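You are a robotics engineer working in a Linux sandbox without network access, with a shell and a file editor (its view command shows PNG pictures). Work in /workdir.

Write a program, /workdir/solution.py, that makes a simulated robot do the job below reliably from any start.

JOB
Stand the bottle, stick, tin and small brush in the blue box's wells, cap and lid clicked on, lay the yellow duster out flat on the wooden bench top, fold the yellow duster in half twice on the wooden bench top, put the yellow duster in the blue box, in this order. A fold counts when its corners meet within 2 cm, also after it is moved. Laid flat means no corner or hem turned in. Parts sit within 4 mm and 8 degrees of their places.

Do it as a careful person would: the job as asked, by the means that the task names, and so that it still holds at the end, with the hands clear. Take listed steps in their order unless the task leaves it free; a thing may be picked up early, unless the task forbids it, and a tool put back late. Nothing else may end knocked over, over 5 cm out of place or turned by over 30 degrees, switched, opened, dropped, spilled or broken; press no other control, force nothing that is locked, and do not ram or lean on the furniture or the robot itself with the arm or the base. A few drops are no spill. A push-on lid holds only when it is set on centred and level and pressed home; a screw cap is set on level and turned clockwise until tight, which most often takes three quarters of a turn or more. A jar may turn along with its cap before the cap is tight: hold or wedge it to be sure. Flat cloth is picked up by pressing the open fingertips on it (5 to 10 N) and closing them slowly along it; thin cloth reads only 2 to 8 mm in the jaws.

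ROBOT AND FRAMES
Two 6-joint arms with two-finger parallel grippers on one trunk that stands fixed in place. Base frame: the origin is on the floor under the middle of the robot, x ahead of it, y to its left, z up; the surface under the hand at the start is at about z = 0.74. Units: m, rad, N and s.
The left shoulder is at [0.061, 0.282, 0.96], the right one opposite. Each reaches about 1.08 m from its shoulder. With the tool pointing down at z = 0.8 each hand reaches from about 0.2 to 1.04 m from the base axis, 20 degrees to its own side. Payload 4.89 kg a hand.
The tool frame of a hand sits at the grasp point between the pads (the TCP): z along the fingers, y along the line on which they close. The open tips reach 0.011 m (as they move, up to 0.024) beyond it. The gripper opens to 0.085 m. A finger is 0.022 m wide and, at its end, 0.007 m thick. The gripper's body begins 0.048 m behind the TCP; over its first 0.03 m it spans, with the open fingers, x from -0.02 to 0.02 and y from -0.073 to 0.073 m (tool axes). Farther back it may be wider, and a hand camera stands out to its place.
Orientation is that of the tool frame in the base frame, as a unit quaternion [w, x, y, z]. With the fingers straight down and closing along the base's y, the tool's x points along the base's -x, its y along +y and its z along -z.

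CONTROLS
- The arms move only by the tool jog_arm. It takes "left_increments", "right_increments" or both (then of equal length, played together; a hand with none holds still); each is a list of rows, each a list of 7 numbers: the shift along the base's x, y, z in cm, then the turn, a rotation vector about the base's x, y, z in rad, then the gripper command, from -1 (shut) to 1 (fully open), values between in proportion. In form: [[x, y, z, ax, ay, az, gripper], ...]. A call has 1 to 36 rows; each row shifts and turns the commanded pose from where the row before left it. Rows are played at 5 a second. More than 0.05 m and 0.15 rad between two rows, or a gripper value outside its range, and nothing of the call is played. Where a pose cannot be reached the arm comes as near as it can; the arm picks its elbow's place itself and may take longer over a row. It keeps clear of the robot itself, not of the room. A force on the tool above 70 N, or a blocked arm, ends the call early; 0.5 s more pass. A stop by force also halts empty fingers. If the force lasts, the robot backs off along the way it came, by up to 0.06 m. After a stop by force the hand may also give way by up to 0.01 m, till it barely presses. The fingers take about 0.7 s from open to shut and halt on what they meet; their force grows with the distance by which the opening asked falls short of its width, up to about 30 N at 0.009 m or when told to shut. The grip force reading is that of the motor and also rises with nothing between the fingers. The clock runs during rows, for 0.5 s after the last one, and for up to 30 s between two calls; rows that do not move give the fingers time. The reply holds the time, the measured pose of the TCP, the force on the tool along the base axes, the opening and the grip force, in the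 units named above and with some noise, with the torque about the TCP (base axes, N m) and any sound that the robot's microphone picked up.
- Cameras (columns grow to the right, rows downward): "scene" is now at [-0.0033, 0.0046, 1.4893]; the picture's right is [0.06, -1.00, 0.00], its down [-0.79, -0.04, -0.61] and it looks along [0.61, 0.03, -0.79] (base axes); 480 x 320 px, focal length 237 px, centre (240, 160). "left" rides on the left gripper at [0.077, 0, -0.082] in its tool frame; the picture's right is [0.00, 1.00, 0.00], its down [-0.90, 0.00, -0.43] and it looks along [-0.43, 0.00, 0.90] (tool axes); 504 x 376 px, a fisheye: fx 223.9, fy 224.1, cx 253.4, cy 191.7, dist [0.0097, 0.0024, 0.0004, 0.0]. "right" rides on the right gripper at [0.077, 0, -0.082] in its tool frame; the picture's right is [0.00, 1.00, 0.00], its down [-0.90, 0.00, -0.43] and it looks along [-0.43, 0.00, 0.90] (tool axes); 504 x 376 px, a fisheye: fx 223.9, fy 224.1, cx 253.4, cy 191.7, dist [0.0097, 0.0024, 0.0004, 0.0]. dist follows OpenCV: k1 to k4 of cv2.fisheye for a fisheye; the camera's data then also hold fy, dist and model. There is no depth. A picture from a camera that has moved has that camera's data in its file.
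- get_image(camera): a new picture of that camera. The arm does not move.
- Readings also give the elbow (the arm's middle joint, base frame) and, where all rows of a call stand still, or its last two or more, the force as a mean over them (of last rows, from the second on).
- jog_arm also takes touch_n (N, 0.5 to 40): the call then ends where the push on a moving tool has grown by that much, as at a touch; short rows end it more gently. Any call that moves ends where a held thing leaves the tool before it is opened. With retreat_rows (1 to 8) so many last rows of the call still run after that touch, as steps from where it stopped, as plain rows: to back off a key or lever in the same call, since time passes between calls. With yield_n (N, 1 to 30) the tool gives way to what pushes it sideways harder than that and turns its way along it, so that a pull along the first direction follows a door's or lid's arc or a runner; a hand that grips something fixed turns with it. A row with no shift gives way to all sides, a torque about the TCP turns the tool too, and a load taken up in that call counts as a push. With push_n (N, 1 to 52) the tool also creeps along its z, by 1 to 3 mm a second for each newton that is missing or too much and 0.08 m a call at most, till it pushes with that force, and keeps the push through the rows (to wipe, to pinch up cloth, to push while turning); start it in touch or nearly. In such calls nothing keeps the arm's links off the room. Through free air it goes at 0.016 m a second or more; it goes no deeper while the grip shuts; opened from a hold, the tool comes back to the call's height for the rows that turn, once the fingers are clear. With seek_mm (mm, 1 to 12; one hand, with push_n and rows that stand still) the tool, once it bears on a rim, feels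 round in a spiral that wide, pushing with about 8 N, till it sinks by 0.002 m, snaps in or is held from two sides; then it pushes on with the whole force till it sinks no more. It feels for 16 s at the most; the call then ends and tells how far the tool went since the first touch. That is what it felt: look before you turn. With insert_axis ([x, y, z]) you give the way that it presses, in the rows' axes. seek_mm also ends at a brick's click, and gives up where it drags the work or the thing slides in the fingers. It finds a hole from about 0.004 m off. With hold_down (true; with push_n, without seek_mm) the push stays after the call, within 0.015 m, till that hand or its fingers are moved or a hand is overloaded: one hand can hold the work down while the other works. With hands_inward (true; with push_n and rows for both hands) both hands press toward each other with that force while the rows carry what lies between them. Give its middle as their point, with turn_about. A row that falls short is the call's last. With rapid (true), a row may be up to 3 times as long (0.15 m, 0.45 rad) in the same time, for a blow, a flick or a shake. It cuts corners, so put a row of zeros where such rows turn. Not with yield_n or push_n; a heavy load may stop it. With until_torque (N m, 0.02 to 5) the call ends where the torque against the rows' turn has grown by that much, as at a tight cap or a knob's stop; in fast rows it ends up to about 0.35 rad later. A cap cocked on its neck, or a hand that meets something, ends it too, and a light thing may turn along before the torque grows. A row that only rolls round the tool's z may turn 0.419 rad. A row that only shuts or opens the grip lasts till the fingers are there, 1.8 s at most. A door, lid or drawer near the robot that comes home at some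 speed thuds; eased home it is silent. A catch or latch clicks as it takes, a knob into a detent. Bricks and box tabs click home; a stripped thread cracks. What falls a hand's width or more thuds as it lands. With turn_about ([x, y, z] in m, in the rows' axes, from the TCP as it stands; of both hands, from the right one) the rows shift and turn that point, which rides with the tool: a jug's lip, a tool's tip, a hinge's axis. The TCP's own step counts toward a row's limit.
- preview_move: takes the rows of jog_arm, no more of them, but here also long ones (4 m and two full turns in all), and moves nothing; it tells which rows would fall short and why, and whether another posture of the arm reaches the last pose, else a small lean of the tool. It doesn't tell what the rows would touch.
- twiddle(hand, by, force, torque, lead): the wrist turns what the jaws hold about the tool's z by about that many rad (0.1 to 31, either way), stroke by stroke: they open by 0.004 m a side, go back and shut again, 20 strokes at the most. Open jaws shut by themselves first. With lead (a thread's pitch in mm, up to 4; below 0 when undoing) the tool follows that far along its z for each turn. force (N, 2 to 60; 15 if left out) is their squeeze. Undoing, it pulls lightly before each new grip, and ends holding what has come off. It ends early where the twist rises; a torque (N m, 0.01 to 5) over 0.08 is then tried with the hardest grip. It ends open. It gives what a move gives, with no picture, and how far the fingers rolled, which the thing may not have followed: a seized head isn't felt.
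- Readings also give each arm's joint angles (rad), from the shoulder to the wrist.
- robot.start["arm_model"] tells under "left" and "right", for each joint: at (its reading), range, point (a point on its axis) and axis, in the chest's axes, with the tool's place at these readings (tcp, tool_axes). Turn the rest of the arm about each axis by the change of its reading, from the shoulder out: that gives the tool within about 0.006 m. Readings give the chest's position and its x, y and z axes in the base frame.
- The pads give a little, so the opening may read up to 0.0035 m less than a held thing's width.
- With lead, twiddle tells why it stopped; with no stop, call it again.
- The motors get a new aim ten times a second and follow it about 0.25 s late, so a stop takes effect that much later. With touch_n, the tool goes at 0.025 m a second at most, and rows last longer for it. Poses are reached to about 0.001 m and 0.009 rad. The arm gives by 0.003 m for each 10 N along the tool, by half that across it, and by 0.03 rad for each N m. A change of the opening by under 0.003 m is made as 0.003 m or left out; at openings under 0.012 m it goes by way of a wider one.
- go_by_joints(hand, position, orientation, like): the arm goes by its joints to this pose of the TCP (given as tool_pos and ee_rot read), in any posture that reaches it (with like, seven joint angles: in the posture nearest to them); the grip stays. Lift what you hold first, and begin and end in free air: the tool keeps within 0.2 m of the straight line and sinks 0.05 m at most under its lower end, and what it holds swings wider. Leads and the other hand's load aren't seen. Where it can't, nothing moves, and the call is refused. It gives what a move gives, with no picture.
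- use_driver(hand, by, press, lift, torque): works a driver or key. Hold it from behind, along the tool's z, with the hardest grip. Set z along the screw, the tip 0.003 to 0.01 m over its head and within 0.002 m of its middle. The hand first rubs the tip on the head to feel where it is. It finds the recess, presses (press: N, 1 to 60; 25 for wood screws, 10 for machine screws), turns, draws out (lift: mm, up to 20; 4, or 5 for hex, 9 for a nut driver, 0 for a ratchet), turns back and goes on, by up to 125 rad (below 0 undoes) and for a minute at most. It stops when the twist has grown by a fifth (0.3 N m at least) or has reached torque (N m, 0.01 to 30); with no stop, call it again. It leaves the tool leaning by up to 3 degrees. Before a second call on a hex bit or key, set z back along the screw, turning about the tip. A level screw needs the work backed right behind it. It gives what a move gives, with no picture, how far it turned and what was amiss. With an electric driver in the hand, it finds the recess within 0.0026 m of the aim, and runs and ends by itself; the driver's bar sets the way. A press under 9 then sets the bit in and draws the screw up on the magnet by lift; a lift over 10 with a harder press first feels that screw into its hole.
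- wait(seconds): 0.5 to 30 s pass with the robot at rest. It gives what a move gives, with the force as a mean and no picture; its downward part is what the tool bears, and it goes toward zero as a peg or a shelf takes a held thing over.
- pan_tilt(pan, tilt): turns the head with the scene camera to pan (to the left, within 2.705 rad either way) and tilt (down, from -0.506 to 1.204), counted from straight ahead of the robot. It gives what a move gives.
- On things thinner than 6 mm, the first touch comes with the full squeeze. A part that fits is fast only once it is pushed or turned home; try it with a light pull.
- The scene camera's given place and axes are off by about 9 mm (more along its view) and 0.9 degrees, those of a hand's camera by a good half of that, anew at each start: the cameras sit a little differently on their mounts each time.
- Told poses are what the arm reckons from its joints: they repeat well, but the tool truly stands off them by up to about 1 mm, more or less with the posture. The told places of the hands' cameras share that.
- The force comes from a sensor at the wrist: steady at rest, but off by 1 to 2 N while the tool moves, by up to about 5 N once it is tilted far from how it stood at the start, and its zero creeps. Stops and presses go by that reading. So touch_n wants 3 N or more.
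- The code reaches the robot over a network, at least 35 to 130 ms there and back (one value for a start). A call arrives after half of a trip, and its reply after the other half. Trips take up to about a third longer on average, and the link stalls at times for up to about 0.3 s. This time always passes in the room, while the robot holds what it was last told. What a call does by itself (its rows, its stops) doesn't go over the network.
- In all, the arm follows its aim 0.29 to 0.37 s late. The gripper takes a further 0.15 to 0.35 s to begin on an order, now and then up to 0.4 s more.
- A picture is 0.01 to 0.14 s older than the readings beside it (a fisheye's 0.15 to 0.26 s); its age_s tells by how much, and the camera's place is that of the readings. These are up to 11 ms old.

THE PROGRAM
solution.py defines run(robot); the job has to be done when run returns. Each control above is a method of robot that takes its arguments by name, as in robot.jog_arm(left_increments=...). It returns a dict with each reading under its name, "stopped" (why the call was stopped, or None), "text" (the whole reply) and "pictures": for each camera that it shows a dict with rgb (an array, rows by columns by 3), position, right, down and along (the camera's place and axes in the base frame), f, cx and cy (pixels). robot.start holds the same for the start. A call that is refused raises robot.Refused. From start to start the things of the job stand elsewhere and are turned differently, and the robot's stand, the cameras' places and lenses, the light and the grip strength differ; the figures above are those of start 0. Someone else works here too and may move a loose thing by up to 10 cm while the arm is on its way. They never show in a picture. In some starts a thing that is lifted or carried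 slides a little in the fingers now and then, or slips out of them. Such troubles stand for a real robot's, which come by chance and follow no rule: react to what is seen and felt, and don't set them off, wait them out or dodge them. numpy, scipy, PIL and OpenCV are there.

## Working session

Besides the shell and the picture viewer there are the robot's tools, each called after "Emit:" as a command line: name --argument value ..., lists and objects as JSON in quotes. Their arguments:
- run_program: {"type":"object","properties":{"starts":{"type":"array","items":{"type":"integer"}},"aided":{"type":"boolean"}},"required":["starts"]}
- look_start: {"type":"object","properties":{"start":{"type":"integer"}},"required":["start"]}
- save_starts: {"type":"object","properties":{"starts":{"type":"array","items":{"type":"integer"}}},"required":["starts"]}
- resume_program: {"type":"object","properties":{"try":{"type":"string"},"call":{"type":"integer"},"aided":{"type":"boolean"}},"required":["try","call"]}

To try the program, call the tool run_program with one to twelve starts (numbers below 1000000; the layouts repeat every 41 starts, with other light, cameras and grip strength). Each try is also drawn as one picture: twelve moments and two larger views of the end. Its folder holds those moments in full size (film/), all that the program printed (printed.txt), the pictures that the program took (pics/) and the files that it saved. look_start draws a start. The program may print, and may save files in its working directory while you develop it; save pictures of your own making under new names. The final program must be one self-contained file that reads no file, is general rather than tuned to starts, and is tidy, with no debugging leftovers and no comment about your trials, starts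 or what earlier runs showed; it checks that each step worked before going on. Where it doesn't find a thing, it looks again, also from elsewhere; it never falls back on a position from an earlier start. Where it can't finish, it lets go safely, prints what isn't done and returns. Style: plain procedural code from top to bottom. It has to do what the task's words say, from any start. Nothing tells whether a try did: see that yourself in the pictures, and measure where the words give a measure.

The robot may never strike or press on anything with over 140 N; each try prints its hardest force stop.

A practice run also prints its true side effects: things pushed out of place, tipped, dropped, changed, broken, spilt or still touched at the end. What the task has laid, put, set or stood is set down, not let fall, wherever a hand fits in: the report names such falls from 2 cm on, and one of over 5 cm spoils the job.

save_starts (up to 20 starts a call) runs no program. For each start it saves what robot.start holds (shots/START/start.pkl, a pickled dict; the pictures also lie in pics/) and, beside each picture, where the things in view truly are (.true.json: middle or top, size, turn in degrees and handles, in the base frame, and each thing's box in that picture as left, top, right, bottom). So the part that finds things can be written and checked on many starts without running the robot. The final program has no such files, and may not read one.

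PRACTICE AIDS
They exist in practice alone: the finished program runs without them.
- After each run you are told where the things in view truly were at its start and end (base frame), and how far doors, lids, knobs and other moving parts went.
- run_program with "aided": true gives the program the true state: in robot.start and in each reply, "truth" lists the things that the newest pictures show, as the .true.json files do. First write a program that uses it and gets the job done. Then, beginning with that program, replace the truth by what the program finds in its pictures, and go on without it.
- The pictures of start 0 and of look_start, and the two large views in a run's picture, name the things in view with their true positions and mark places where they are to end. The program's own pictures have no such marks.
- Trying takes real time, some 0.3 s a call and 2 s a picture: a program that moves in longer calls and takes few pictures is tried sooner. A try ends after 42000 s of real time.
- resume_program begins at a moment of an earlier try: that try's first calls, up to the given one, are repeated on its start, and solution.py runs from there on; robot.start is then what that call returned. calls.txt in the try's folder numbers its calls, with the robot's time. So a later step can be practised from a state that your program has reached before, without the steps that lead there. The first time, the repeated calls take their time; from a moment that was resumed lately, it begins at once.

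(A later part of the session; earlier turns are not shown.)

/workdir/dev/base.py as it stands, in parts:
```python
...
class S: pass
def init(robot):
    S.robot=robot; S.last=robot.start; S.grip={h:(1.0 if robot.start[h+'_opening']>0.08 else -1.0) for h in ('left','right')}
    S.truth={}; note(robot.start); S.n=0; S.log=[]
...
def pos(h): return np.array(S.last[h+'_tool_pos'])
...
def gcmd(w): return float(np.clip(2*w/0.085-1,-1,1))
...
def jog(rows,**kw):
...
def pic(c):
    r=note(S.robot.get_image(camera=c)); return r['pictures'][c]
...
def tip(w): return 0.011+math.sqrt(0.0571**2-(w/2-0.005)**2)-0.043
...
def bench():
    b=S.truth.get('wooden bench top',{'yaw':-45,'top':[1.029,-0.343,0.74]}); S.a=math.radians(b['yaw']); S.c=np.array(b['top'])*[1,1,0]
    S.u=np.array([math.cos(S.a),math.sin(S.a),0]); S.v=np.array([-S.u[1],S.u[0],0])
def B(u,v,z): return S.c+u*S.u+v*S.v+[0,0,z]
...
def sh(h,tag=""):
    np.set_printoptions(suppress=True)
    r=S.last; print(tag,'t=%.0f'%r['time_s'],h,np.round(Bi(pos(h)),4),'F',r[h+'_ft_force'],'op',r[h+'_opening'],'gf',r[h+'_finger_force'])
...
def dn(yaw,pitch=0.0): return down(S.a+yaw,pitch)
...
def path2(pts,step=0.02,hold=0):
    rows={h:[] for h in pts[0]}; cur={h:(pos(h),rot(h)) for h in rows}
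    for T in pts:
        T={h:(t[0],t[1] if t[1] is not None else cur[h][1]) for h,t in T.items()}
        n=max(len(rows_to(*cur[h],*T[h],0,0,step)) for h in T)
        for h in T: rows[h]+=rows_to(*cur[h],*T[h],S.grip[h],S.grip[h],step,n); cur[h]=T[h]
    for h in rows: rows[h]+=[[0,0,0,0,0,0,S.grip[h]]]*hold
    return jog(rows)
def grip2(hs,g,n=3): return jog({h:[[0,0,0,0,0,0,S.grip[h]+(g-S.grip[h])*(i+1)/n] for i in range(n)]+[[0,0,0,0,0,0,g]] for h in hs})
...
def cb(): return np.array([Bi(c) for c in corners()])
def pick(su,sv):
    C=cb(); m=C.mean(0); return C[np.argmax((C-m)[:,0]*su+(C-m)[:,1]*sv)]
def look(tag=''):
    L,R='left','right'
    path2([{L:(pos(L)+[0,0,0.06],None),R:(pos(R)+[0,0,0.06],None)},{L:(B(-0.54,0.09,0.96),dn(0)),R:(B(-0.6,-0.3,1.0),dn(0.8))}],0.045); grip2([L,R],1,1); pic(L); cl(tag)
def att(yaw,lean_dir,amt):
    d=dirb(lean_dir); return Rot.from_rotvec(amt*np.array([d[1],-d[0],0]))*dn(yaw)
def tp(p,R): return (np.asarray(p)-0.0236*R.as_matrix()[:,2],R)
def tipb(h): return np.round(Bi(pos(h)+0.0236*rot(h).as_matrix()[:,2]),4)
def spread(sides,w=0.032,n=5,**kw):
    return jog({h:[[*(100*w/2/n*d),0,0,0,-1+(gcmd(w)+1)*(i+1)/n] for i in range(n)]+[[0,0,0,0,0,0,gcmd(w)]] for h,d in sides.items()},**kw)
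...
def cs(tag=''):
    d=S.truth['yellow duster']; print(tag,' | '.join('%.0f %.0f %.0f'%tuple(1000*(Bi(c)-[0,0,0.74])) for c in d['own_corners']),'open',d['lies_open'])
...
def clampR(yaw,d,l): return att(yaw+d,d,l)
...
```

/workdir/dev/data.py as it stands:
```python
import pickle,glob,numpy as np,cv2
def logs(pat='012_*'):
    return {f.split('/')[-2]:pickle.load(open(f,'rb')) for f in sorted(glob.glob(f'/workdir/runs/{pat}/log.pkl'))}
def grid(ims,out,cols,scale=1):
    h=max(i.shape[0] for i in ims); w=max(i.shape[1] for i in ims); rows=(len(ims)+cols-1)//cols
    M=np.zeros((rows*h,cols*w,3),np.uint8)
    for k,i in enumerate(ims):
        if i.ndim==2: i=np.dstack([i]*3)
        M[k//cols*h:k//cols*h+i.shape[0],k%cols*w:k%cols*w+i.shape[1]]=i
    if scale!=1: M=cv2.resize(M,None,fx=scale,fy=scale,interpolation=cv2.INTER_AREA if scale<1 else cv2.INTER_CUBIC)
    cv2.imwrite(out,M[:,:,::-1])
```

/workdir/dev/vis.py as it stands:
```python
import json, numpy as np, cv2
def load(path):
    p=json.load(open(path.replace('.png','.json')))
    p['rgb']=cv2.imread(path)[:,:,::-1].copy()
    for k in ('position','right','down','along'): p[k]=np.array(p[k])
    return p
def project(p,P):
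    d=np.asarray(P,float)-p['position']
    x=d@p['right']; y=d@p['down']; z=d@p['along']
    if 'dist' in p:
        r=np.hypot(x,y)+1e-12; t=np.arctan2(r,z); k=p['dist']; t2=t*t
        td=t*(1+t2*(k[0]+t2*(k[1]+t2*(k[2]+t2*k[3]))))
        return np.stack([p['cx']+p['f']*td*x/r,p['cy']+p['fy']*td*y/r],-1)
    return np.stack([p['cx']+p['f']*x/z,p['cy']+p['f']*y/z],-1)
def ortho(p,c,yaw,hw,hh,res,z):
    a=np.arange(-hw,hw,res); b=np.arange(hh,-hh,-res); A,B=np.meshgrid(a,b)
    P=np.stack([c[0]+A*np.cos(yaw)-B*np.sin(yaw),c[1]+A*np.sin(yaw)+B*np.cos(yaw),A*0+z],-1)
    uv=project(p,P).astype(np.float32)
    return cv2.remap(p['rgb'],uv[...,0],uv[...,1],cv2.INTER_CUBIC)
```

```bash
cd /workdir && cat dev/p1_motion.py && cat dev/e2.py
```

```text
"""Pack the care kit, lay the duster out flat, fold it twice and put it in the box."""
import math
from types import SimpleNamespace

import cv2
import numpy as np
from scipy.optimize import least_squares
from scipy.spatial.transform import Rotation

HANDS = ("left", "right")
SIDE = {"left": 1.0, "right": -1.0}
UP = np.array([0.0, 0.0, 1.0])
TABLE = 0.74
FULL_OPEN = 0.085
CAMERA_AT = np.array([0.077, 0.0, -0.082])
LONGEST_STRETCH = 0.808
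NO_LEAN = np.zeros(2)

st = SimpleNamespace()


class Trouble(Exception):
    """A step that did not work."""


# ---------------------------------------------------------------- geometry

def wrap(angle, period=2 * math.pi):
    return (angle + period / 2) % period - period / 2


def heading(angle):
    return np.array([math.cos(angle), math.sin(angle), 0.0])


def bearing(vector):
    return math.atan2(vector[1], vector[0])


def at_height(point, z):
    return np.array([point[0], point[1], z])


def flat_distance(a, b):
    return math.hypot(a[0] - b[0], a[1] - b[1])


def attitude(yaw, lean=NO_LEAN):
    """Tool pointing down, camera on the side opposite to yaw, fingers then leant along lean."""
    return (Rotation.from_rotvec([lean[1], -lean[0], 0.0])
            * Rotation.from_euler("yz", [math.pi, yaw]))


def yaw_and_lean(rotation):
    z = rotation.as_matrix()[:, 2]
    lean = z[:2] * math.atan2(math.hypot(z[0], z[1]), -z[2]) / max(math.hypot(z[0], z[1]), 1e-9)
    upright = Rotation.from_rotvec([-lean[1], lean[0], 0.0]) * rotation
    return bearing(-upright.as_matrix()[:, 0]), lean


def tip_length(opening):
    """How far the fingertips reach beyond the TCP at this opening."""
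    return math.sqrt(0.0571 ** 2 - (opening / 2 - 0.005) ** 2) - 0.0328


def on_bench(u, v, z=TABLE):
    """A point u from the bench's near end and v from its front edge towards the wall."""
    return at_height(st.bench_corner + u * heading(st.bench_yaw) + v * heading(st.bench_yaw + math.pi / 2), z)


def bench_uv(points):
    offset = np.asarray(points)[..., :2] - st.bench_corner[:2]
    return np.stack([offset @ heading(st.bench_yaw)[:2], offset @ heading(st.bench_yaw + math.pi / 2)[:2]], -1)


# ---------------------------------------------------------------- the arms' shape and reach

def shoulder(hand):
    return np.array([0.06, 0.42 * SIDE[hand], 0.96])


def arm_heading(hand, wrist):
    d = wrist - shoulder(hand)
    return bearing(d) + SIDE[hand] * math.asin(min(1.0, 0.133 / math.hypot(d[0], d[1])))


def arm_shape(hand, position, rotation):
    """Stretch of the arm, roll of its last joint and balls (x, y, z, radius) that cover its links."""
    axes = rotation.as_matrix()
    z = axes[:, 2]
    wrist = position - 0.242 * z
    angle = arm_heading(hand, wrist)
    ahead, across = heading(angle), heading(angle + math.pi / 2)
    outward = SIDE[hand] * across
    link = np.cross(z, across)
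    link /= np.linalg.norm(link)
    inner = wrist - 0.1 * link
    r, h = (inner - shoulder(hand)) @ ahead, inner[2] - 0.96
    stretch = math.hypot(r, h)
    roll = math.atan2(np.cross(link, axes[:, 0]) @ z, -axes[:, 0] @ link)
    rise = math.atan2(h, r) + math.acos(min(1.0, (0.425 ** 2 + stretch ** 2 - 0.392 ** 2) / (0.85 * stretch)))
    elbow = shoulder(hand) + 0.425 * (math.cos(rise) * ahead + math.sin(rise) * UP)
    outer = inner + 0.127 * outward
    balls = [[*(elbow + (outer - elbow) * s), 0.05] for s in (0.25, 0.5, 0.75)]
    balls += [[*elbow, 0.075], [*(elbow - 0.138 * outward), 0.075], [*outer, 0.06],
              [*(inner + 0.06 * outward), 0.045], [*inner, 0.05], [*(inner - 0.02 * link), 0.05],
              [*wrist, 0.05], [*(position - 0.17 * z), 0.042], [*(position - 0.11 * z), 0.042],
              [*(position + axes @ CAMERA_AT), 0.028]]
    return stretch, roll, np.array(balls)


def wall_gap(balls):
    return float(np.min(st.bench_width - bench_uv(balls)[:, 1] - balls[:, 3]))


def can_reach(hand, position, yaw, lean=NO_LEAN):
    stretch, roll, balls = arm_shape(hand, position, attitude(yaw, lean))
    return (0.2 < stretch < LONGEST_STRETCH and abs(roll) < 2.95 and wall_gap(balls) > 0.012
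            and np.min(balls[:, 2] - balls[:, 3]) > TABLE + 0.008)


def least_lean(hand, position, yaw, lean=NO_LEAN, most=1.05):
    """The lean nearest to the wished one with which the hand gets there, or None."""
    out = heading(bearing(position - shoulder(hand)))[:2]
    to_wall = heading(st.bench_yaw + math.pi / 2)[:2]
    for amount in np.arange(0.0, most, 0.05):
        for way in (out, (out + to_wall) / np.linalg.norm(out + to_wall), to_wall):
            if can_reach(hand, position, yaw, lean + amount * way):
                return lean + amount * way
    return None


# ---------------------------------------------------------------- moving

def keep(reply):
    st.reply = reply
    st.heard += [line for line in reply["text"].splitlines() if line.startswith("heard")]
    return reply


def tool_position(hand):
    return np.array(st.reply[hand + "_tool_pos"])


def tool_rotation(hand):
    w, x, y, z = st.reply[hand + "_ee_rot"]
    return Rotation.from_quat([x, y, z, w])


def tool_yaw(hand):
    return yaw_and_lean(tool_rotation(hand))[0]


def opening(hand):
    return st.reply[hand + "_opening"]


def grip_command(width):
    return float(np.clip(2 * width / FULL_OPEN - 1, -1, 1))


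def still_rows(hand, count):
    return [[0.0] * 6 + [st.grip[hand]]] * count


def play(rows, **options):
    """Play rows for one or both hands, in calls of at most 36; returns why they stopped, or None."""
    for first in range(0, len(next(iter(rows.values()))), 36):
        part = {hand: [[float(x) for x in row] for row in rows[hand][first:first + 36]] for hand in rows}
        reply = keep(st.robot.jog_arm(**{hand + "_increments": part[hand] for hand in part}, **options))
        for hand in part:
            st.grip[hand] = part[hand][-1][6]
        if reply["stopped"]:
            return reply["stopped"]
    return None


def unwound(hand, position, yaw):
    """The yaw, counted so that the way to it does not cross the last joint's stop."""
    middle = arm_heading(hand, position)
    return middle + wrap(yaw - middle)


def path_rows(paths, step):
    """Rows that lead the hands together through their lists of (position, yaw, lean)."""
    rows, now = {hand: [] for hand in paths}, {}
    for hand in paths:
        yaw, lean = yaw_and_lean(tool_rotation(hand))
        now[hand] = np.r_[tool_position(hand), unwound(hand, tool_position(hand), yaw), lean]
    for poses in zip(*paths.values()):
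        goal = {hand: np.r_[p, unwound(hand, p, yaw), lean] for hand, (p, yaw, lean) in zip(paths, poses)}
        count = math.ceil(max(max(np.linalg.norm((goal[hand] - now[hand])[:3]) / step,
                                  np.linalg.norm((goal[hand] - now[hand])[3:]) / 0.14, 1) for hand in paths))
        for hand in paths:
            way = np.linspace(now[hand], goal[hand], count + 1)
            for a, b in zip(way, way[1:]):
                turn = attitude(b[3], b[4:]) * attitude(a[3], a[4:]).inv()
                rows[hand].append([*(100 * (b - a)[:3]), *turn.as_rotvec(), st.grip[hand]])
        now = goal
    return rows


def travel(paths, step=0.045, rest=0, **options):
    rows = path_rows(paths, step)
    return play({hand: rows[hand] + still_rows(hand, rest) for hand in rows}, **options)


def pose(hand, position, yaw, lean=NO_LEAN):
    """A pose at this place that the hand can take, leaning no more than it must."""
    found = least_lean(hand, position, yaw, lean)
    if found is None:
        raise Trouble("the %s hand cannot reach %s" % (hand, np.round(position, 2)))
    return position, yaw, found


def shift(hand, by, step=0.045, rest=0, **options):
    return travel({hand: [(tool_position(hand) + by, *yaw_and_lean(tool_rotation(hand)))]}, step, rest, **options)


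def set_jaws(hands, width, count=1):
    goal = grip_command(width)
    play({hand: [[0.0] * 6 + [g] for g in np.linspace(st.grip[hand], goal, count + 1)[1:]] for hand in hands})
def run(robot):
    init(robot)
    move2({'right':(np.array([0.45,-0.45,1.0]),down(0)),'left':(np.array([0.55,0.25,1.0]),down(0))})
    pic('scene')
    T={k:dict(v) for k,v in S.truth.items()}
    box=np.array(T['care kit box']['centre']); a=math.radians(T['care kit box']['yaw'])
    u=np.array([math.cos(a),math.sin(a),0]); v=np.array([-math.sin(a),math.cos(a),0])
    W={'cleaner bottle':0.0805,'filler stick':0.0297,'wax tin':-0.0253,'seam brush':-0.0863,'tin lid':-0.0253,'bottle cap':0.0805}
    D={'cleaner bottle':0.045,'filler stick':0.022,'wax tin':0.011,'seam brush':0.009,'tin lid':0.008,'bottle cap':0.016}
    HOME={'right':np.array([0.45,-0.45,1.0]),'left':np.array([0.55,0.25,1.0])}
    h=None
    for n in ['seam brush','wax tin','tin lid','filler stick','cleaner bottle','bottle cap']:
        c=np.array(T[n]['centre']); top=T[n]['foot_top_z'][1]; w=T[n]['size'][1]
        h2='left' if arm('left',np.r_[c[:2],0.88],down(0))[0]<0.80 else 'right'
        if h and h2!=h: move(h,HOME[h],down(0))
        h=h2
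        yaw=a; ya=a
        if n=='seam brush':
            yaw=(math.radians(T[n]['yaw'])-a+math.pi/2)%math.pi-math.pi/2+a
        if n in('filler stick','cleaner bottle','bottle cap','tin lid'): ya=a+math.pi/2
        if n in('wax tin',): ya=a+math.pi/2; yaw=a+math.pi/2
        z=top-D[n]+tip(w)
        op=gcmd(w+0.012)
        move(h,np.r_[pos(h)[:2],0.88])
        move(h,np.r_[c[:2],0.88],down(yaw),op)
        settle(h,np.r_[c[:2],z],down(yaw)); st(h,n+' at'); 
        move(h,g=-1,hold=2); st(h,'shut')
        if S.last[h+'_opening']<0.01: return
        move(h,np.r_[c[:2],0.88],hold=1); st(h,'lifted'); pic(h); print(S.truth[n])
        wp=box+0.113*u+W[n]*v
        off=z-0.74
        zr={'tin lid':0.785,'bottle cap':0.845}.get(n,0.772)
        move(h,np.r_[wp[:2],0.90],down(ya))
        settle(h,np.r_[wp[:2],zr+off+0.004],down(ya)); st(h,'over'); pic(h); print(S.truth[n], wp)
        r=jog({h:[[0,0,-0.3,0,0,0,-1]]*15},touch_n=5); st(h,'touch'); print('bottom',pos(h)[2]-off); 
        if n in('tin lid','bottle cap'):
            r=jog({h:[[0,0,0,0,0,0,-1]]*10},push_n=35); st(h,'push'); print(r['text'].split('pan, tilt')[1])
        pic(h); print(S.truth[n])
        move(h,g=op,hold=2); st(h,'open')
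        move(h,np.r_[wp[:2],0.90]); pic(h); print(S.truth[n])
    move(h,HOME[h],down(0),1)
```

```bash
cd /workdir
cat > dev/c18.py <<'E'

def run(robot):
    init(robot); pic('scene'); bench(); cs('start')
    L,R='left','right'
    na=pick(-1,1); nb=pick(-1,-1); fa=pick(1,1); fb=pick(1,-1)
    ma=(na+fa)/2; mb=(nb+fb)/2; d=(ma-mb)[:2]; d/=np.linalg.norm(d); a=math.atan2(d[1],d[0])-math.pi/2
    P={L:ma[:2]-0.03*d,R:mb[:2]+0.03*d}; Y={L:a-1.571,R:a+1.571}; W=np.linalg.norm(P[L]-P[R]); print('W',W,'a',a)
    w=0.04; g=gcmd(w); S.grip={L:g,R:g}
    path2([{h:(B(*P[h],0.86),dn(Y[h]*0.9)) for h in P},{h:(B(*P[h],0.74+tip(w)+0.010),dn(Y[h])) for h in P}],0.04)
    for h in P: jog({h:[[0,0,-0.4,0,0,0,g]]*5},touch_n=4)
    ws=list(np.linspace(w,0.014,6))+[0.0]
    jog({h:[[0,0,0,0,0,0,g]]*3+[[0,0,0,0,0,0,gcmd(b)] for b in ws[1:]]+[[0,0,0,0,0,0,-1]]*4 for h in P},push_n=7)
    sh(L); sh(R); pic(L); cs('pinched')
    m=(P[L][1]+P[R][1])/2
    def T(u,z): return {L:(B(u,m+W/2,z+0.0236),dn(-1.571)),R:(B(u,m-W/2,z+0.0236),dn(1.571))}
    path2([{h:(B(*P[h],0.86),dn(Y[h])) for h in P},T(-0.53,0.90),T(-0.47,0.90)],0.02,hold=2); pic(L); pic('scene'); cs('hang'); sh(L); sh(R)
    path2([T(-0.49,0.875),T(-0.54,0.85),T(-0.60,0.81)],0.015); pic(L); cs('half')
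    path2([T(-0.65,0.77),T(-0.685,0.746)],0.015,hold=1); pic(L); cs('down')
    jog({h:[[0,0,0,0,0,0,gcmd(0.02)],[0,0,0,0,0,0,gcmd(0.035)]] for h in P}); pic(L); cs('open')
    look('fold1')
E
cat dev/base.py dev/c18.py > solution.py; tail -3 runs/016_start13/calls.txt
```

```text
193 296.1 s jog_arm
194 298.1 s jog_arm
195 298.1 s get_image
```

Emit:
resume_program --try "016_start13" --call 195 --aided true

```text
start 13: the program ran to its end; ended at 329 s after 18 calls; force stops 0; side effects: none; picture: runs/029_start13/film.png
truly, at the start (base frame, m): cleaner bottle middle [0.48, 0.116, 0.79], turned -97.0 degrees; filler stick middle [0.649, -0.08, 0.769], turned 32.0 degrees; wax tin middle [0.769, 0.101, 0.759], turned 51.0 degrees; seam brush middle [0.683, -0.026, 0.757], turned 1.0 degrees; bottle cap middle [0.552, 0.162, 0.753], turned -112.0 degrees; tin lid middle [0.771, -0.266, 0.745], turned -127.0 degrees; yellow duster middle [0.631, 0.104, 0.757], its own corners [[0.654, 0.16, 0.75], [0.726, 0.146, 0.744], [0.559, 0.045, 0.741], [0.534, 0.107, 0.741]], 26% lying open; wooden bench top top [1.029, -0.343, 0.74], turned -45.0 degrees; blue box top [0.436, -0.082, 0.744], turned -45.0 degrees; green tray middle [0.601, -0.361, 0.752], turned -45.0 degrees; care kit box middle [0.463, -0.11, 0.756], turned -45.0 degrees
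truly, at the end (base frame, m): cleaner bottle middle [0.601, -0.133, 0.804], turned -7.0 degrees; filler stick middle [0.564, -0.169, 0.783], turned 123.0 degrees; wax tin middle [0.526, -0.208, 0.773], turned 52.0 degrees; seam brush middle [0.483, -0.251, 0.771], turned -45.0 degrees; bottle cap middle [0.601, -0.133, 0.846], turned -24.0 degrees; tin lid middle [0.526, -0.208, 0.79], turned -32.0 degrees; yellow duster middle [0.666, 0.164, 0.742], its own corners [[0.596, -0.001, 0.741], [0.808, 0.207, 0.749], [0.821, 0.247, 0.741], [0.614, 0.013, 0.741]], 52% lying open; wooden bench top top [1.029, -0.343, 0.74], turned -45.0 degrees; blue box top [0.436, -0.082, 0.744], turned -45.0 degrees; care kit box middle [0.463, -0.11, 0.756], turned -45.0 degrees; green tray middle [0.601, -0.361, 0.752], turned -45.0 degrees
start -421 -48 4 | -429 234 9 | -721 265 7 | -725 -39 19 open 0.95
W 0.233101091775517 a 0.006031289954670616
 t=311 left [-0.5735  0.2197  0.7656] F [-1.4, 0.2, 7.8] op 0.0018 gf 43.7
 t=311 right [-0.5727 -0.0125  0.7654] F [-0.9, 1.1, 6.5] op 0.0018 gf 43.6
pinched -438 -53 4 | -446 243 9 | -685 272 5 | -706 -33 18 open 0.86
hang -460 -60 19 | -457 231 23 | -491 269 36 | -484 -37 17 open 0.11
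 t=315 left [-0.4711  0.2195  0.9198] F [-0.2, 0.0, -0.2] op 0.0018 gf 44.0
 t=315 right [-0.469  -0.014   0.9202] F [0.1, -0.2, -0.2] op 0.0018 gf 43.6
half -487 -62 1 | -488 235 10 | -525 272 1 | -501 -39 1 open 0.42
down -548 -64 1 | -545 233 9 | -564 270 1 | -545 -42 1 open 0.51
open -548 -64 1 | -545 233 9 | -564 270 1 | -545 -42 1 open 0.52
fold1 -0.548 -0.064 0.741 | -0.545 0.233 0.749 | -0.564 0.270 0.741 | -0.545 -0.042 0.741 open 0.52 top 0.756
```

```bash
cd /workdir && cat dev/top.py && python3 dev/top.py 029 7
```

```text
import sys,glob,math; sys.path.insert(0,'/workdir/dev')
from vis import *
from data import grid
a=-math.pi/4; u=np.array([math.cos(a),math.sin(a)]); v=np.array([-u[1],u[0]])
run=sys.argv[1]; n=int(sys.argv[2]); vc=float(sys.argv[3]) if len(sys.argv)>3 else 0.10
fs=sorted(glob.glob(f'/workdir/runs/{run}*/pics/*.png'))[-n:]
p=load(fs[-1]); c=np.array([1.029,-0.343])-0.58*u+vc*v
ims=[load(f)['rgb'] for f in fs]+[ortho(p,c,a,0.2,0.188,0.001,0.742)]
grid(ims,'/tmp/m.png',4 if n>5 else 3,0.8)
```

View /tmp/m.png

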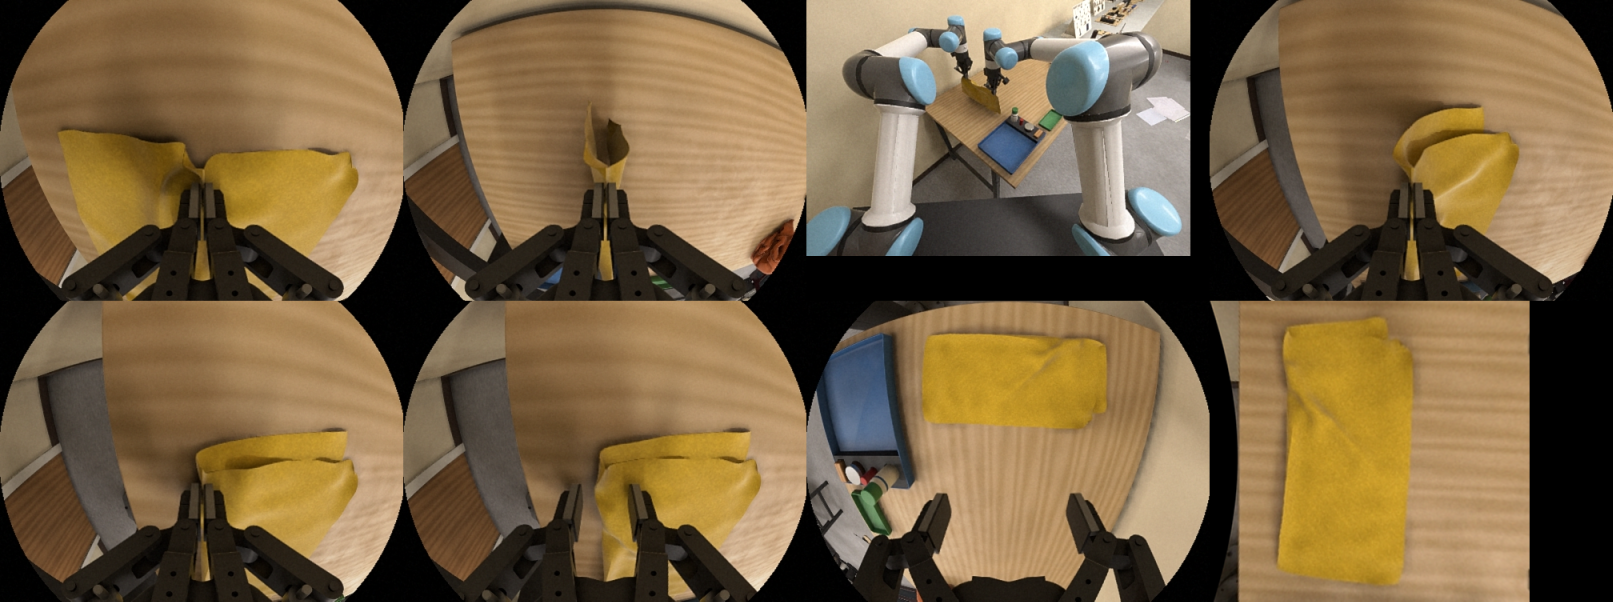

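```bash
cd /workdir
cat > dev/c19.py <<'E'

def hems(v):
    na=pick(-1,1); nb=pick(-1,-1); fa=pick(1,1); fb=pick(1,-1)
    f=lambda a,b:a[0]+(b[0]-a[0])*(v-a[1])/(b[1]-a[1])
    return np.array([f(na,nb),f(fa,fb)])
def run(robot):
    init(robot); pic('scene'); bench(); cs('start')
    L,R='left','right'; Y={L:-1.571,R:1.571}; V={L:0.21,R:0.0}
    first=True
    for x,w,F in [(0.0,0.03,7),(-0.06,0.03,7),(0.055,0.03,7),(-0.03,0.025,7),(0.027,0.025,10),(-0.08,0.04,10),(0.08,0.04,5),(0.007,0.03,7)]:
        H0={h:hems(V[h]) for h in V}; P={h:(H0[h][0]+0.152+x,V[h]) for h in V}
        g=gcmd(w); S.grip={L:g,R:g}
        if first: path2([{h:(B(*P[h],0.86),dn(Y[h]*0.9)) for h in P}],0.04)
        else: path2([{h:(B(*P[h],0.79),dn(Y[h])) for h in P}],0.04)
        first=False
        path2([{h:(B(*P[h],0.74+tip(w)+0.010),dn(Y[h])) for h in P}],0.04)
        for h in P: jog({h:[[0,0,-0.4,0,0,0,g]]*5},touch_n=4)
        n=max(2,round((w-0.014)/0.005)+1); ws=list(np.linspace(w,0.014,n))+[0.0]
        jog({h:[[0,0,0,0,0,0,g]]*3+[[0,0,0,0,0,0,gcmd(b)] for b in ws[1:]]+[[0,0,0,0,0,0,-1]]*4 for h in P},push_n=F)
        pic(L); H1={h:hems(V[h]) for h in V}; op=[S.last[h+'_opening'] for h in V]
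        jog({h:[[0,0,0,0,0,0,-1]]*2+[[0,0,0,0,0,0,gcmd(b)] for b in ws[-2::-1]+[w+0.006]]+[[0,0,0,0,0,0,gcmd(w+0.006)]]*2 for h in P},push_n=4)
        path2([{h:(pos(h)+[0,0,0.025],None) for h in P}],0.03); pic(L); H2={h:hems(V[h]) for h in V}
        print(x,w,F,'op',op,'draw',[np.round(1000*(H1[h]-H0[h])) for h in V],'rest',[np.round(1000*(H2[h]-H0[h])) for h in V])
    look('end')
E
cat dev/base.py dev/c19.py > solution.py
```

```text
(no output)
```

Emit:
resume_program --try "016_start13" --call 195 --aided true

```text
start 13: the program ran to its end; ended at 429 s after 76 calls; force stops 0; side effects: none; picture: runs/030_start13/film.png
truly, at the start (base frame, m): cleaner bottle middle [0.48, 0.116, 0.79], turned -97.0 degrees; filler stick middle [0.649, -0.08, 0.769], turned 32.0 degrees; wax tin middle [0.769, 0.101, 0.759], turned 51.0 degrees; seam brush middle [0.683, -0.026, 0.757], turned 1.0 degrees; bottle cap middle [0.552, 0.162, 0.753], turned -112.0 degrees; tin lid middle [0.771, -0.266, 0.745], turned -127.0 degrees; yellow duster middle [0.631, 0.104, 0.757], its own corners [[0.654, 0.16, 0.75], [0.726, 0.146, 0.744], [0.559, 0.045, 0.741], [0.534, 0.107, 0.741]], 26% lying open; wooden bench top top [1.029, -0.343, 0.74], turned -45.0 degrees; blue box top [0.436, -0.082, 0.744], turned -45.0 degrees; green tray middle [0.601, -0.361, 0.752], turned -45.0 degrees; care kit box middle [0.463, -0.11, 0.756], turned -45.0 degrees
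truly, at the end (base frame, m): cleaner bottle middle [0.601, -0.133, 0.804], turned -7.0 degrees; filler stick middle [0.564, -0.169, 0.783], turned 123.0 degrees; wax tin middle [0.526, -0.208, 0.773], turned 52.0 degrees; seam brush middle [0.483, -0.251, 0.771], turned -45.0 degrees; bottle cap middle [0.601, -0.133, 0.846], turned -24.0 degrees; tin lid middle [0.526, -0.208, 0.79], turned -32.0 degrees; yellow duster middle [0.705, 0.13, 0.743], its own corners [[0.667, -0.078, 0.741], [0.886, 0.12, 0.748], [0.759, 0.331, 0.746], [0.512, 0.154, 0.758]], 87% lying open; wooden bench top top [1.029, -0.343, 0.74], turned -45.0 degrees; blue box top [0.436, -0.082, 0.744], turned -45.0 degrees; care kit box middle [0.463, -0.11, 0.756], turned -45.0 degrees; green tray middle [0.601, -0.361, 0.752], turned -45.0 degrees
start -421 -48 4 | -429 234 9 | -721 265 7 | -725 -39 19 open 0.95
0.0 0.03 7 op [0.0018, 0.0] draw [array([ 17., -16.]), array([  4., -11.])] rest [array([11., -6.]), array([ 1., -5.])]
-0.06 0.03 7 op [0.0018, 0.0066] draw [array([16.,  0.]), array([  5., -17.])] rest [array([-2.,  0.]), array([ -5., -17.])]
0.055 0.03 7 op [0.0003, 0.0018] draw [array([ 3., -7.]), array([  0., -17.])] rest [array([ 3., -0.]), array([ 0., -3.])]
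-0.03 0.025 7 op [0.0, 0.0007] draw [array([5., 0.]), array([10.,  1.])] rest [array([2., 1.]), array([4., 0.])]
0.027 0.025 10 op [0.0018, 0.001] draw [array([ 9., -3.]), array([ 9., -1.])] rest [array([5., 6.]), array([7., 5.])]
-0.08 0.04 10 op [0.0018, 0.0018] draw [array([17.,  0.]), array([18.,  0.])] rest [array([-2.,  0.]), array([1., 0.])]
0.08 0.04 5 op [0.0018, 0.0018] draw [array([  1., -14.]), array([  1., -16.])] rest [array([1., 5.]), array([1., 0.])]
0.007 0.03 7 op [0.0018, 0.0] draw [array([23., -8.]), array([ 2., -5.])] rest [array([24., -6.]), array([1., 3.])]
end -0.443 -0.069 0.741 | -0.429 0.226 0.748 | -0.668 0.286 0.746 | -0.717 -0.014 0.758 open 0.87 top 0.767
```

```bash
cd /workdir
cat > dev/c20.py <<'E'

def run(robot):
    init(robot); pic('scene'); bench(); cs('start')
    L,R='left','right'; Y={L:-1.571,R:1.571}
    for k in range(2):
        C=cb(); top={L:C[1][:2]+[0.008,0.015],R:C[0][:2]}; bot={L:C[2][:2],R:C[3][:2]}
        P={L:top[L]+[-0.05,-0.055],R:top[R]+[-0.05,0.05]}
        d={h:bot[h]-top[h] for h in P}; print(d)
        w=0.03; g=gcmd(w); S.grip={L:g,R:g}
        path2([{h:(B(*P[h],0.84),dn(Y[h]*0.9)) for h in P},{h:(B(*P[h],0.74+tip(w)+0.014),dn(Y[h])) for h in P}],0.04)
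        for h in P: jog({h:[[0,0,-0.4,0,0,0,g]]*5},touch_n=3)
        n=5
        jog({h:[[0,0,0,0,0,0,g]]*2+[[*(100*(d[h][0]*S.u+d[h][1]*S.v)/n),0,0,0,g]]*n+[[0,0,0,0,0,0,g]] for h in P},push_n=3)
        pic(L); cs('slid')
        look('after')
        path2([{L:(B(-0.50,0.08,0.80),dn(math.pi*0.8))}],0.045); pic(L)
        path2([{L:(B(-0.55,0.1,0.90),dn(0.3))}],0.045)
E
cat dev/base.py dev/c20.py > solution.py; tail -1 runs/029_start13/calls.txt
```

```text
213 328.7 s get_image
```

```bash
cd /workdir && python3 - <<'E'
s=open('dev/c20.py').read()
s=s[:s.index("        path2([{L:(B(-0.50")]
open('dev/c20.py','w').write(s)
E
cat dev/base.py dev/c20.py > solution.py
```

```text
(no output)
```

Emit:
resume_program --try "029_start13" --call 213 --aided true

```text
start 13: the program ran to its end; ended at 361 s after 17 calls; force stops 0; side effects: none; picture: runs/031_start13/film.png
truly, at the start (base frame, m): cleaner bottle middle [0.48, 0.116, 0.79], turned -97.0 degrees; filler stick middle [0.649, -0.08, 0.769], turned 32.0 degrees; wax tin middle [0.769, 0.101, 0.759], turned 51.0 degrees; seam brush middle [0.683, -0.026, 0.757], turned 1.0 degrees; bottle cap middle [0.552, 0.162, 0.753], turned -112.0 degrees; tin lid middle [0.771, -0.266, 0.745], turned -127.0 degrees; yellow duster middle [0.631, 0.104, 0.757], its own corners [[0.654, 0.16, 0.75], [0.726, 0.146, 0.744], [0.559, 0.045, 0.741], [0.534, 0.107, 0.741]], 26% lying open; wooden bench top top [1.029, -0.343, 0.74], turned -45.0 degrees; blue box top [0.436, -0.082, 0.744], turned -45.0 degrees; green tray middle [0.601, -0.361, 0.752], turned -45.0 degrees; care kit box middle [0.463, -0.11, 0.756], turned -45.0 degrees
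truly, at the end (base frame, m): cleaner bottle middle [0.601, -0.133, 0.804], turned -7.0 degrees; filler stick middle [0.564, -0.169, 0.783], turned 123.0 degrees; wax tin middle [0.526, -0.208, 0.773], turned 52.0 degrees; seam brush middle [0.483, -0.251, 0.771], turned -45.0 degrees; bottle cap middle [0.601, -0.133, 0.846], turned -24.0 degrees; tin lid middle [0.526, -0.208, 0.79], turned -32.0 degrees; yellow duster middle [0.671, 0.206, 0.742], its own corners [[0.642, 0.029, 0.741], [0.799, 0.28, 0.75], [0.806, 0.318, 0.741], [0.653, 0.043, 0.741]], 50% lying open; wooden bench top top [1.029, -0.343, 0.74], turned -45.0 degrees; blue box top [0.436, -0.082, 0.744], turned -45.0 degrees; care kit box middle [0.463, -0.11, 0.756], turned -45.0 degrees; green tray middle [0.601, -0.361, 0.752], turned -45.0 degrees
start -548 -64 1 | -545 233 9 | -564 270 1 | -545 -42 1 open 0.52
{'left': array([-0.02709188,  0.02247666]), 'right': array([0.00282843, 0.02262742])}
slid -542 -37 5 | -573 255 10 | -594 291 1 | -541 -18 2 open 0.5
after -0.540 -0.037 0.741 | -0.572 0.257 0.749 | -0.595 0.293 0.741 | -0.540 -0.017 0.741 open 0.51 top 0.757
{'left': array([-0.03133452,  0.02106245]), 'right': array([0.        , 0.01979899])}
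slid -538 -12 7 | -604 277 10 | -624 310 1 | -539 6 3 open 0.49
after -0.537 -0.011 0.741 | -0.603 0.278 0.750 | -0.625 0.310 0.741 | -0.539 0.007 0.741 open 0.5 top 0.76
```

```bash
cd /workdir
cat > dev/c21.py <<'E'

def run(robot):
    init(robot); pic('scene'); bench(); cs('start')
    L,R='left','right'; Y={L:-1.571,R:1.571}; l=0.9
    na=pick(-1,1); nb=pick(-1,-1); V={L:na[1]-0.045,R:nb[1]+0.045}; W=V[L]-V[R]; U=-0.751
    S.grip={L:gcmd(0.06),R:gcmd(0.06)}
    R0={h:clampR(Y[h],0,l) for h in V}
    path2([{h:tp(B(-0.74,V[h],0.90),att(Y[h]*0.8,0,0.4)) for h in V},{h:tp(B(-0.77,V[h],0.79),R0[h]) for h in V}],0.04)
    path2([{h:tp(B(-0.775,V[h],0.745),R0[h]) for h in V},{h:tp(B(U,V[h],0.738),R0[h]) for h in V}],0.02,hold=1); pic(L); pic(R)
    jog({h:[[0,0,0.1,0,0,0,gcmd(w)] for w in (0.045,0.03,0.016)]+[[0,0,0,0,0,0,-1]] for h in V}); pic(L); sh(L); sh(R); cs('clamped')
    dep={L:np.linalg.norm((pick(-1,1)-tipb(L))[[0,2]]),R:np.linalg.norm((pick(-1,-1)-tipb(R))[[0,2]])}; print(dep)
    dep={L:U-na[0],R:U-nb[0]}; print(dep)
    def P(T,z,a): return {h:tp(B(*T[h],z),Rot.from_rotvec(a*S.v)*R0[h]) for h in V}
    s={h:np.array([U,V[h]]) for h in V}
    fa=pick(1,1); fb=pick(1,-1); m=(fa[1]+fb[1])/2
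    g={L:np.array([fa[0]-dep[L]-0.008,m+W/2]),R:np.array([fb[0]-dep[R]-0.012,m-W/2])}
    mix=lambda k:{h:s[h]+k*(g[h]-s[h]) for h in V}
    path2([P(mix(0.05),0.78,0.4),P(mix(0.2),0.82,0.6),P(mix(0.5),0.84,0.9)],0.02,hold=1); pic(L); cs('mid')
    path2([P(mix(0.8),0.805,0.9),P(mix(0.95),0.77,0.9),P(mix(1),0.751,0.9)],0.02,hold=1); pic(L); cs('end'); print(tipb(L),tipb(R))
    spread({L:S.u,R:S.u},0.05,3); pic(L); cs('open')
    look('fold1')
E
cat dev/base.py dev/c21.py > solution.py
```

```text
(no output)
```

Emit:
resume_program --try "022_start13" --call 202 --aided true

```text
start 13: the program ran to its end; ended at 327 s after 16 calls; force stops 0; side effects: none; picture: runs/032_start13/film.png
truly, at the start (base frame, m): cleaner bottle middle [0.48, 0.116, 0.79], turned -97.0 degrees; filler stick middle [0.649, -0.08, 0.769], turned 32.0 degrees; wax tin middle [0.769, 0.101, 0.759], turned 51.0 degrees; seam brush middle [0.683, -0.026, 0.757], turned 1.0 degrees; bottle cap middle [0.552, 0.162, 0.753], turned -112.0 degrees; tin lid middle [0.771, -0.266, 0.745], turned -127.0 degrees; yellow duster middle [0.631, 0.104, 0.757], its own corners [[0.654, 0.16, 0.75], [0.726, 0.146, 0.744], [0.559, 0.045, 0.741], [0.534, 0.107, 0.741]], 26% lying open; wooden bench top top [1.029, -0.343, 0.74], turned -45.0 degrees; blue box top [0.436, -0.082, 0.744], turned -45.0 degrees; green tray middle [0.601, -0.361, 0.752], turned -45.0 degrees; care kit box middle [0.463, -0.11, 0.756], turned -45.0 degrees
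truly, at the end (base frame, m): cleaner bottle middle [0.601, -0.133, 0.804], turned -7.0 degrees; filler stick middle [0.564, -0.169, 0.783], turned 123.0 degrees; wax tin middle [0.526, -0.208, 0.773], turned 52.0 degrees; seam brush middle [0.483, -0.251, 0.771], turned -45.0 degrees; bottle cap middle [0.601, -0.133, 0.846], turned -24.0 degrees; tin lid middle [0.526, -0.208, 0.79], turned -32.0 degrees; yellow duster middle [0.716, 0.106, 0.742], its own corners [[0.667, -0.053, 0.741], [0.861, 0.167, 0.748], [0.872, 0.154, 0.754], [0.659, -0.038, 0.743]], 50% lying open; wooden bench top top [1.029, -0.343, 0.74], turned -45.0 degrees; blue box top [0.436, -0.082, 0.744], turned -45.0 degrees; care kit box middle [0.463, -0.11, 0.756], turned -45.0 degrees; green tray middle [0.601, -0.361, 0.752], turned -45.0 degrees
start -465 -50 4 | -470 235 8 | -764 265 -1 | -774 -39 1 open 0.95
 t=314 left [-0.7688  0.2195  0.7586] F [2.7, -0.6, 9.7] op 0.0021 gf 43.6
 t=314 right [-0.769   0.0055  0.7552] F [2.0, 2.3, 2.6] op 0.0021 gf 43.3
clamped -468 -51 4 | -480 241 8 | -770 261 13 | -764 -23 24 open 0.92
{'left': np.float64(0.021744130653805375), 'right': np.float64(0.02717348637262181)}
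{'left': np.float64(0.013382430462657746), 'right': np.float64(0.023281925399269543)}
mid -468 -51 4 | -480 241 8 | -634 252 116 | -622 -37 122 open 0.57
end -463 -50 4 | -480 241 8 | -503 245 29 | -497 -45 35 open 0.5
[-0.5012  0.202   0.7508] [-0.5027 -0.0116  0.7503]
open -461 -51 1 | -479 242 8 | -462 240 14 | -477 -46 3 open 0.5
fold1 -0.461 -0.051 0.741 | -0.479 0.242 0.748 | -0.462 0.240 0.754 | -0.477 -0.046 0.743 open 0.5 top 0.762
```

```bash
cd /workdir && python3 dev/top.py 032 7
```

```text
(no output)
```

View /tmp/m.png

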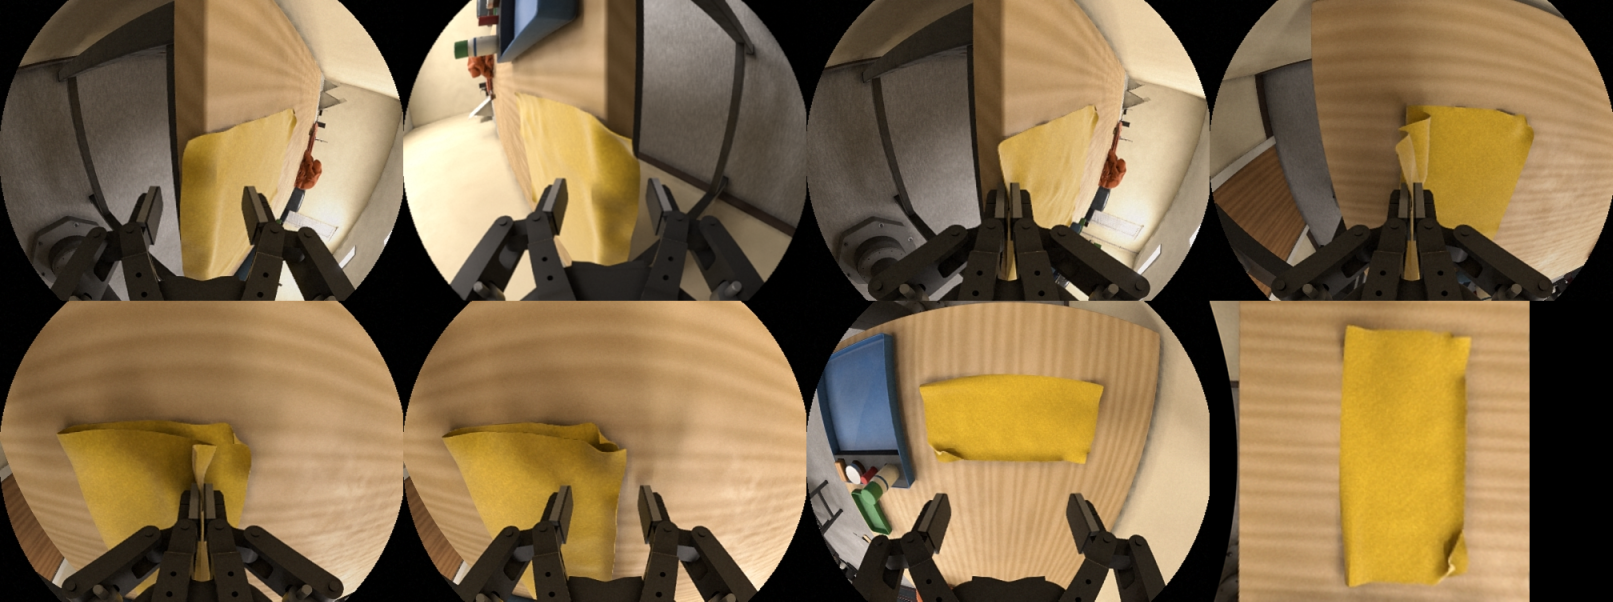

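```bash
cd /workdir
python3 - <<'E'
import sys,glob; sys.path.insert(0,'dev')
from vis import *
from data import grid
fs=sorted(glob.glob('runs/030_start13/pics/*.png'))
print(len(fs))
ims=[load(fs[i])['rgb'] for i in (-17,-16,-15,-14,-7,-6,-3,-1)]
grid(ims,'/tmp/m.png',4,0.8)
E
```

```text
19
```

View /tmp/m.png

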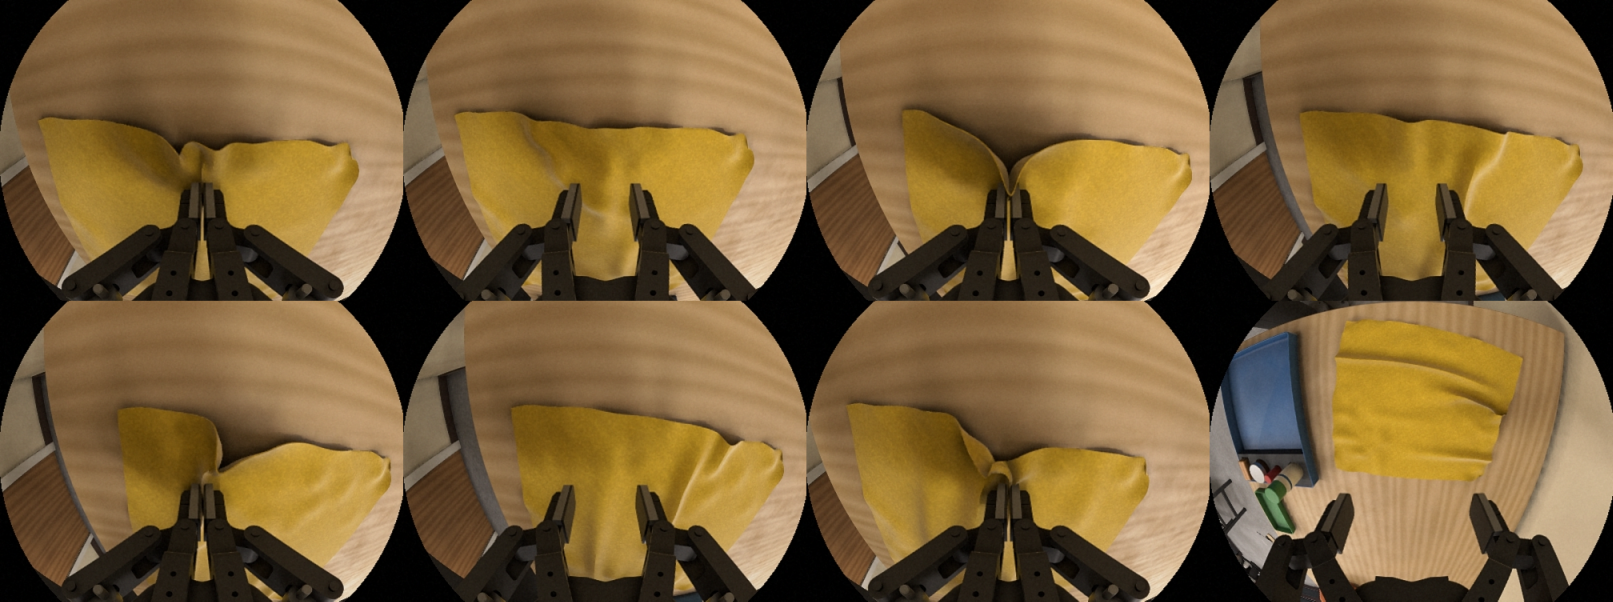

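```bash
cd /workdir && cat >> dev/base.py <<'E'
def lookL(tag='',u=-0.54,v=0.09):
    path2([{'left':(pos('left')+[0,0,0.06],None)},{'left':(B(u,v,0.96),dn(0))}],0.045); grip2(['left'],1,1); pic('left'); cs(tag)
def drag(h,p,yaw,d,turn=0.0,w=0.085,F=4,step=0.012):
    g=gcmd(w); S.grip[h]=g
    path2([{h:(B(*p,0.82),dn(yaw))},{h:(B(*p,0.74+tip(w)+0.02),dn(yaw))}],0.04)
    jog({h:[[0,0,-0.4,0,0,0,g]]*7},touch_n=3)
    n=max(2,math.ceil(np.linalg.norm(d)/step),math.ceil(abs(turn)/0.08)); d=100*(d[0]*S.u+d[1]*S.v)/n
    jog({h:[[0,0,0,0,0,0,g]]*2+[[d[0],d[1],0,0,0,turn/n,g]]*n+[[0,0,0,0,0,0,g]]},push_n=F)
E
cat > dev/c22.py <<'E'

def run(robot):
    init(robot); pic('scene'); bench(); cs('start')
    L,R='left','right'
    drag(L,(-0.545,0.10),0,(0,0),1.571); pic(L); lookL('turned')
    C=cb(); near=C[np.argsort(C[:,0])[:2]]; far=C[np.argsort(C[:,0])[2:]]
    un=near[:,0].min()
    drag(L,(-0.545,0.10),-1.571,(-0.768-un,0)); lookL('shifted')
E
cat dev/base.py dev/c22.py > solution.py; tail -1 runs/032_start13/calls.txt
```

```text
218 327.3 s get_image
```

Emit:
resume_program --try "032_start13" --call 218 --aided true

```text
start 13: the program ran to its end; ended at 355 s after 14 calls; force stops 0; side effects: none; picture: runs/033_start13/film.png
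truly, at the start (base frame, m): cleaner bottle middle [0.48, 0.116, 0.79], turned -97.0 degrees; filler stick middle [0.649, -0.08, 0.769], turned 32.0 degrees; wax tin middle [0.769, 0.101, 0.759], turned 51.0 degrees; seam brush middle [0.683, -0.026, 0.757], turned 1.0 degrees; bottle cap middle [0.552, 0.162, 0.753], turned -112.0 degrees; tin lid middle [0.771, -0.266, 0.745], turned -127.0 degrees; yellow duster middle [0.631, 0.104, 0.757], its own corners [[0.654, 0.16, 0.75], [0.726, 0.146, 0.744], [0.559, 0.045, 0.741], [0.534, 0.107, 0.741]], 26% lying open; wooden bench top top [1.029, -0.343, 0.74], turned -45.0 degrees; blue box top [0.436, -0.082, 0.744], turned -45.0 degrees; green tray middle [0.601, -0.361, 0.752], turned -45.0 degrees; care kit box middle [0.463, -0.11, 0.756], turned -45.0 degrees
truly, at the end (base frame, m): cleaner bottle middle [0.601, -0.133, 0.804], turned -7.0 degrees; filler stick middle [0.564, -0.169, 0.783], turned 123.0 degrees; wax tin middle [0.526, -0.208, 0.773], turned 52.0 degrees; seam brush middle [0.483, -0.251, 0.771], turned -45.0 degrees; bottle cap middle [0.601, -0.133, 0.846], turned -24.0 degrees; tin lid middle [0.526, -0.208, 0.79], turned -32.0 degrees; yellow duster middle [0.66, 0.173, 0.74], its own corners [[0.815, 0.112, 0.741], [0.612, 0.323, 0.73], [0.623, 0.333, 0.733], [0.804, 0.107, 0.742]], 48% lying open; wooden bench top top [1.029, -0.343, 0.74], turned -45.0 degrees; blue box top [0.436, -0.082, 0.744], turned -45.0 degrees; care kit box middle [0.463, -0.11, 0.756], turned -45.0 degrees; green tray middle [0.601, -0.361, 0.752], turned -45.0 degrees
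start -461 -51 1 | -479 242 8 | -462 240 14 | -477 -46 3 open 0.5
turned -386 170 1 | -680 175 8 | -680 192 13 | -391 158 2 open 0.5
shifted -473 170 1 | -766 176 -10 | -765 191 -7 | -477 159 2 open 0.48
```

```bash
cd /workdir && python3 dev/top.py 033 3
```

```text
(no output)
```

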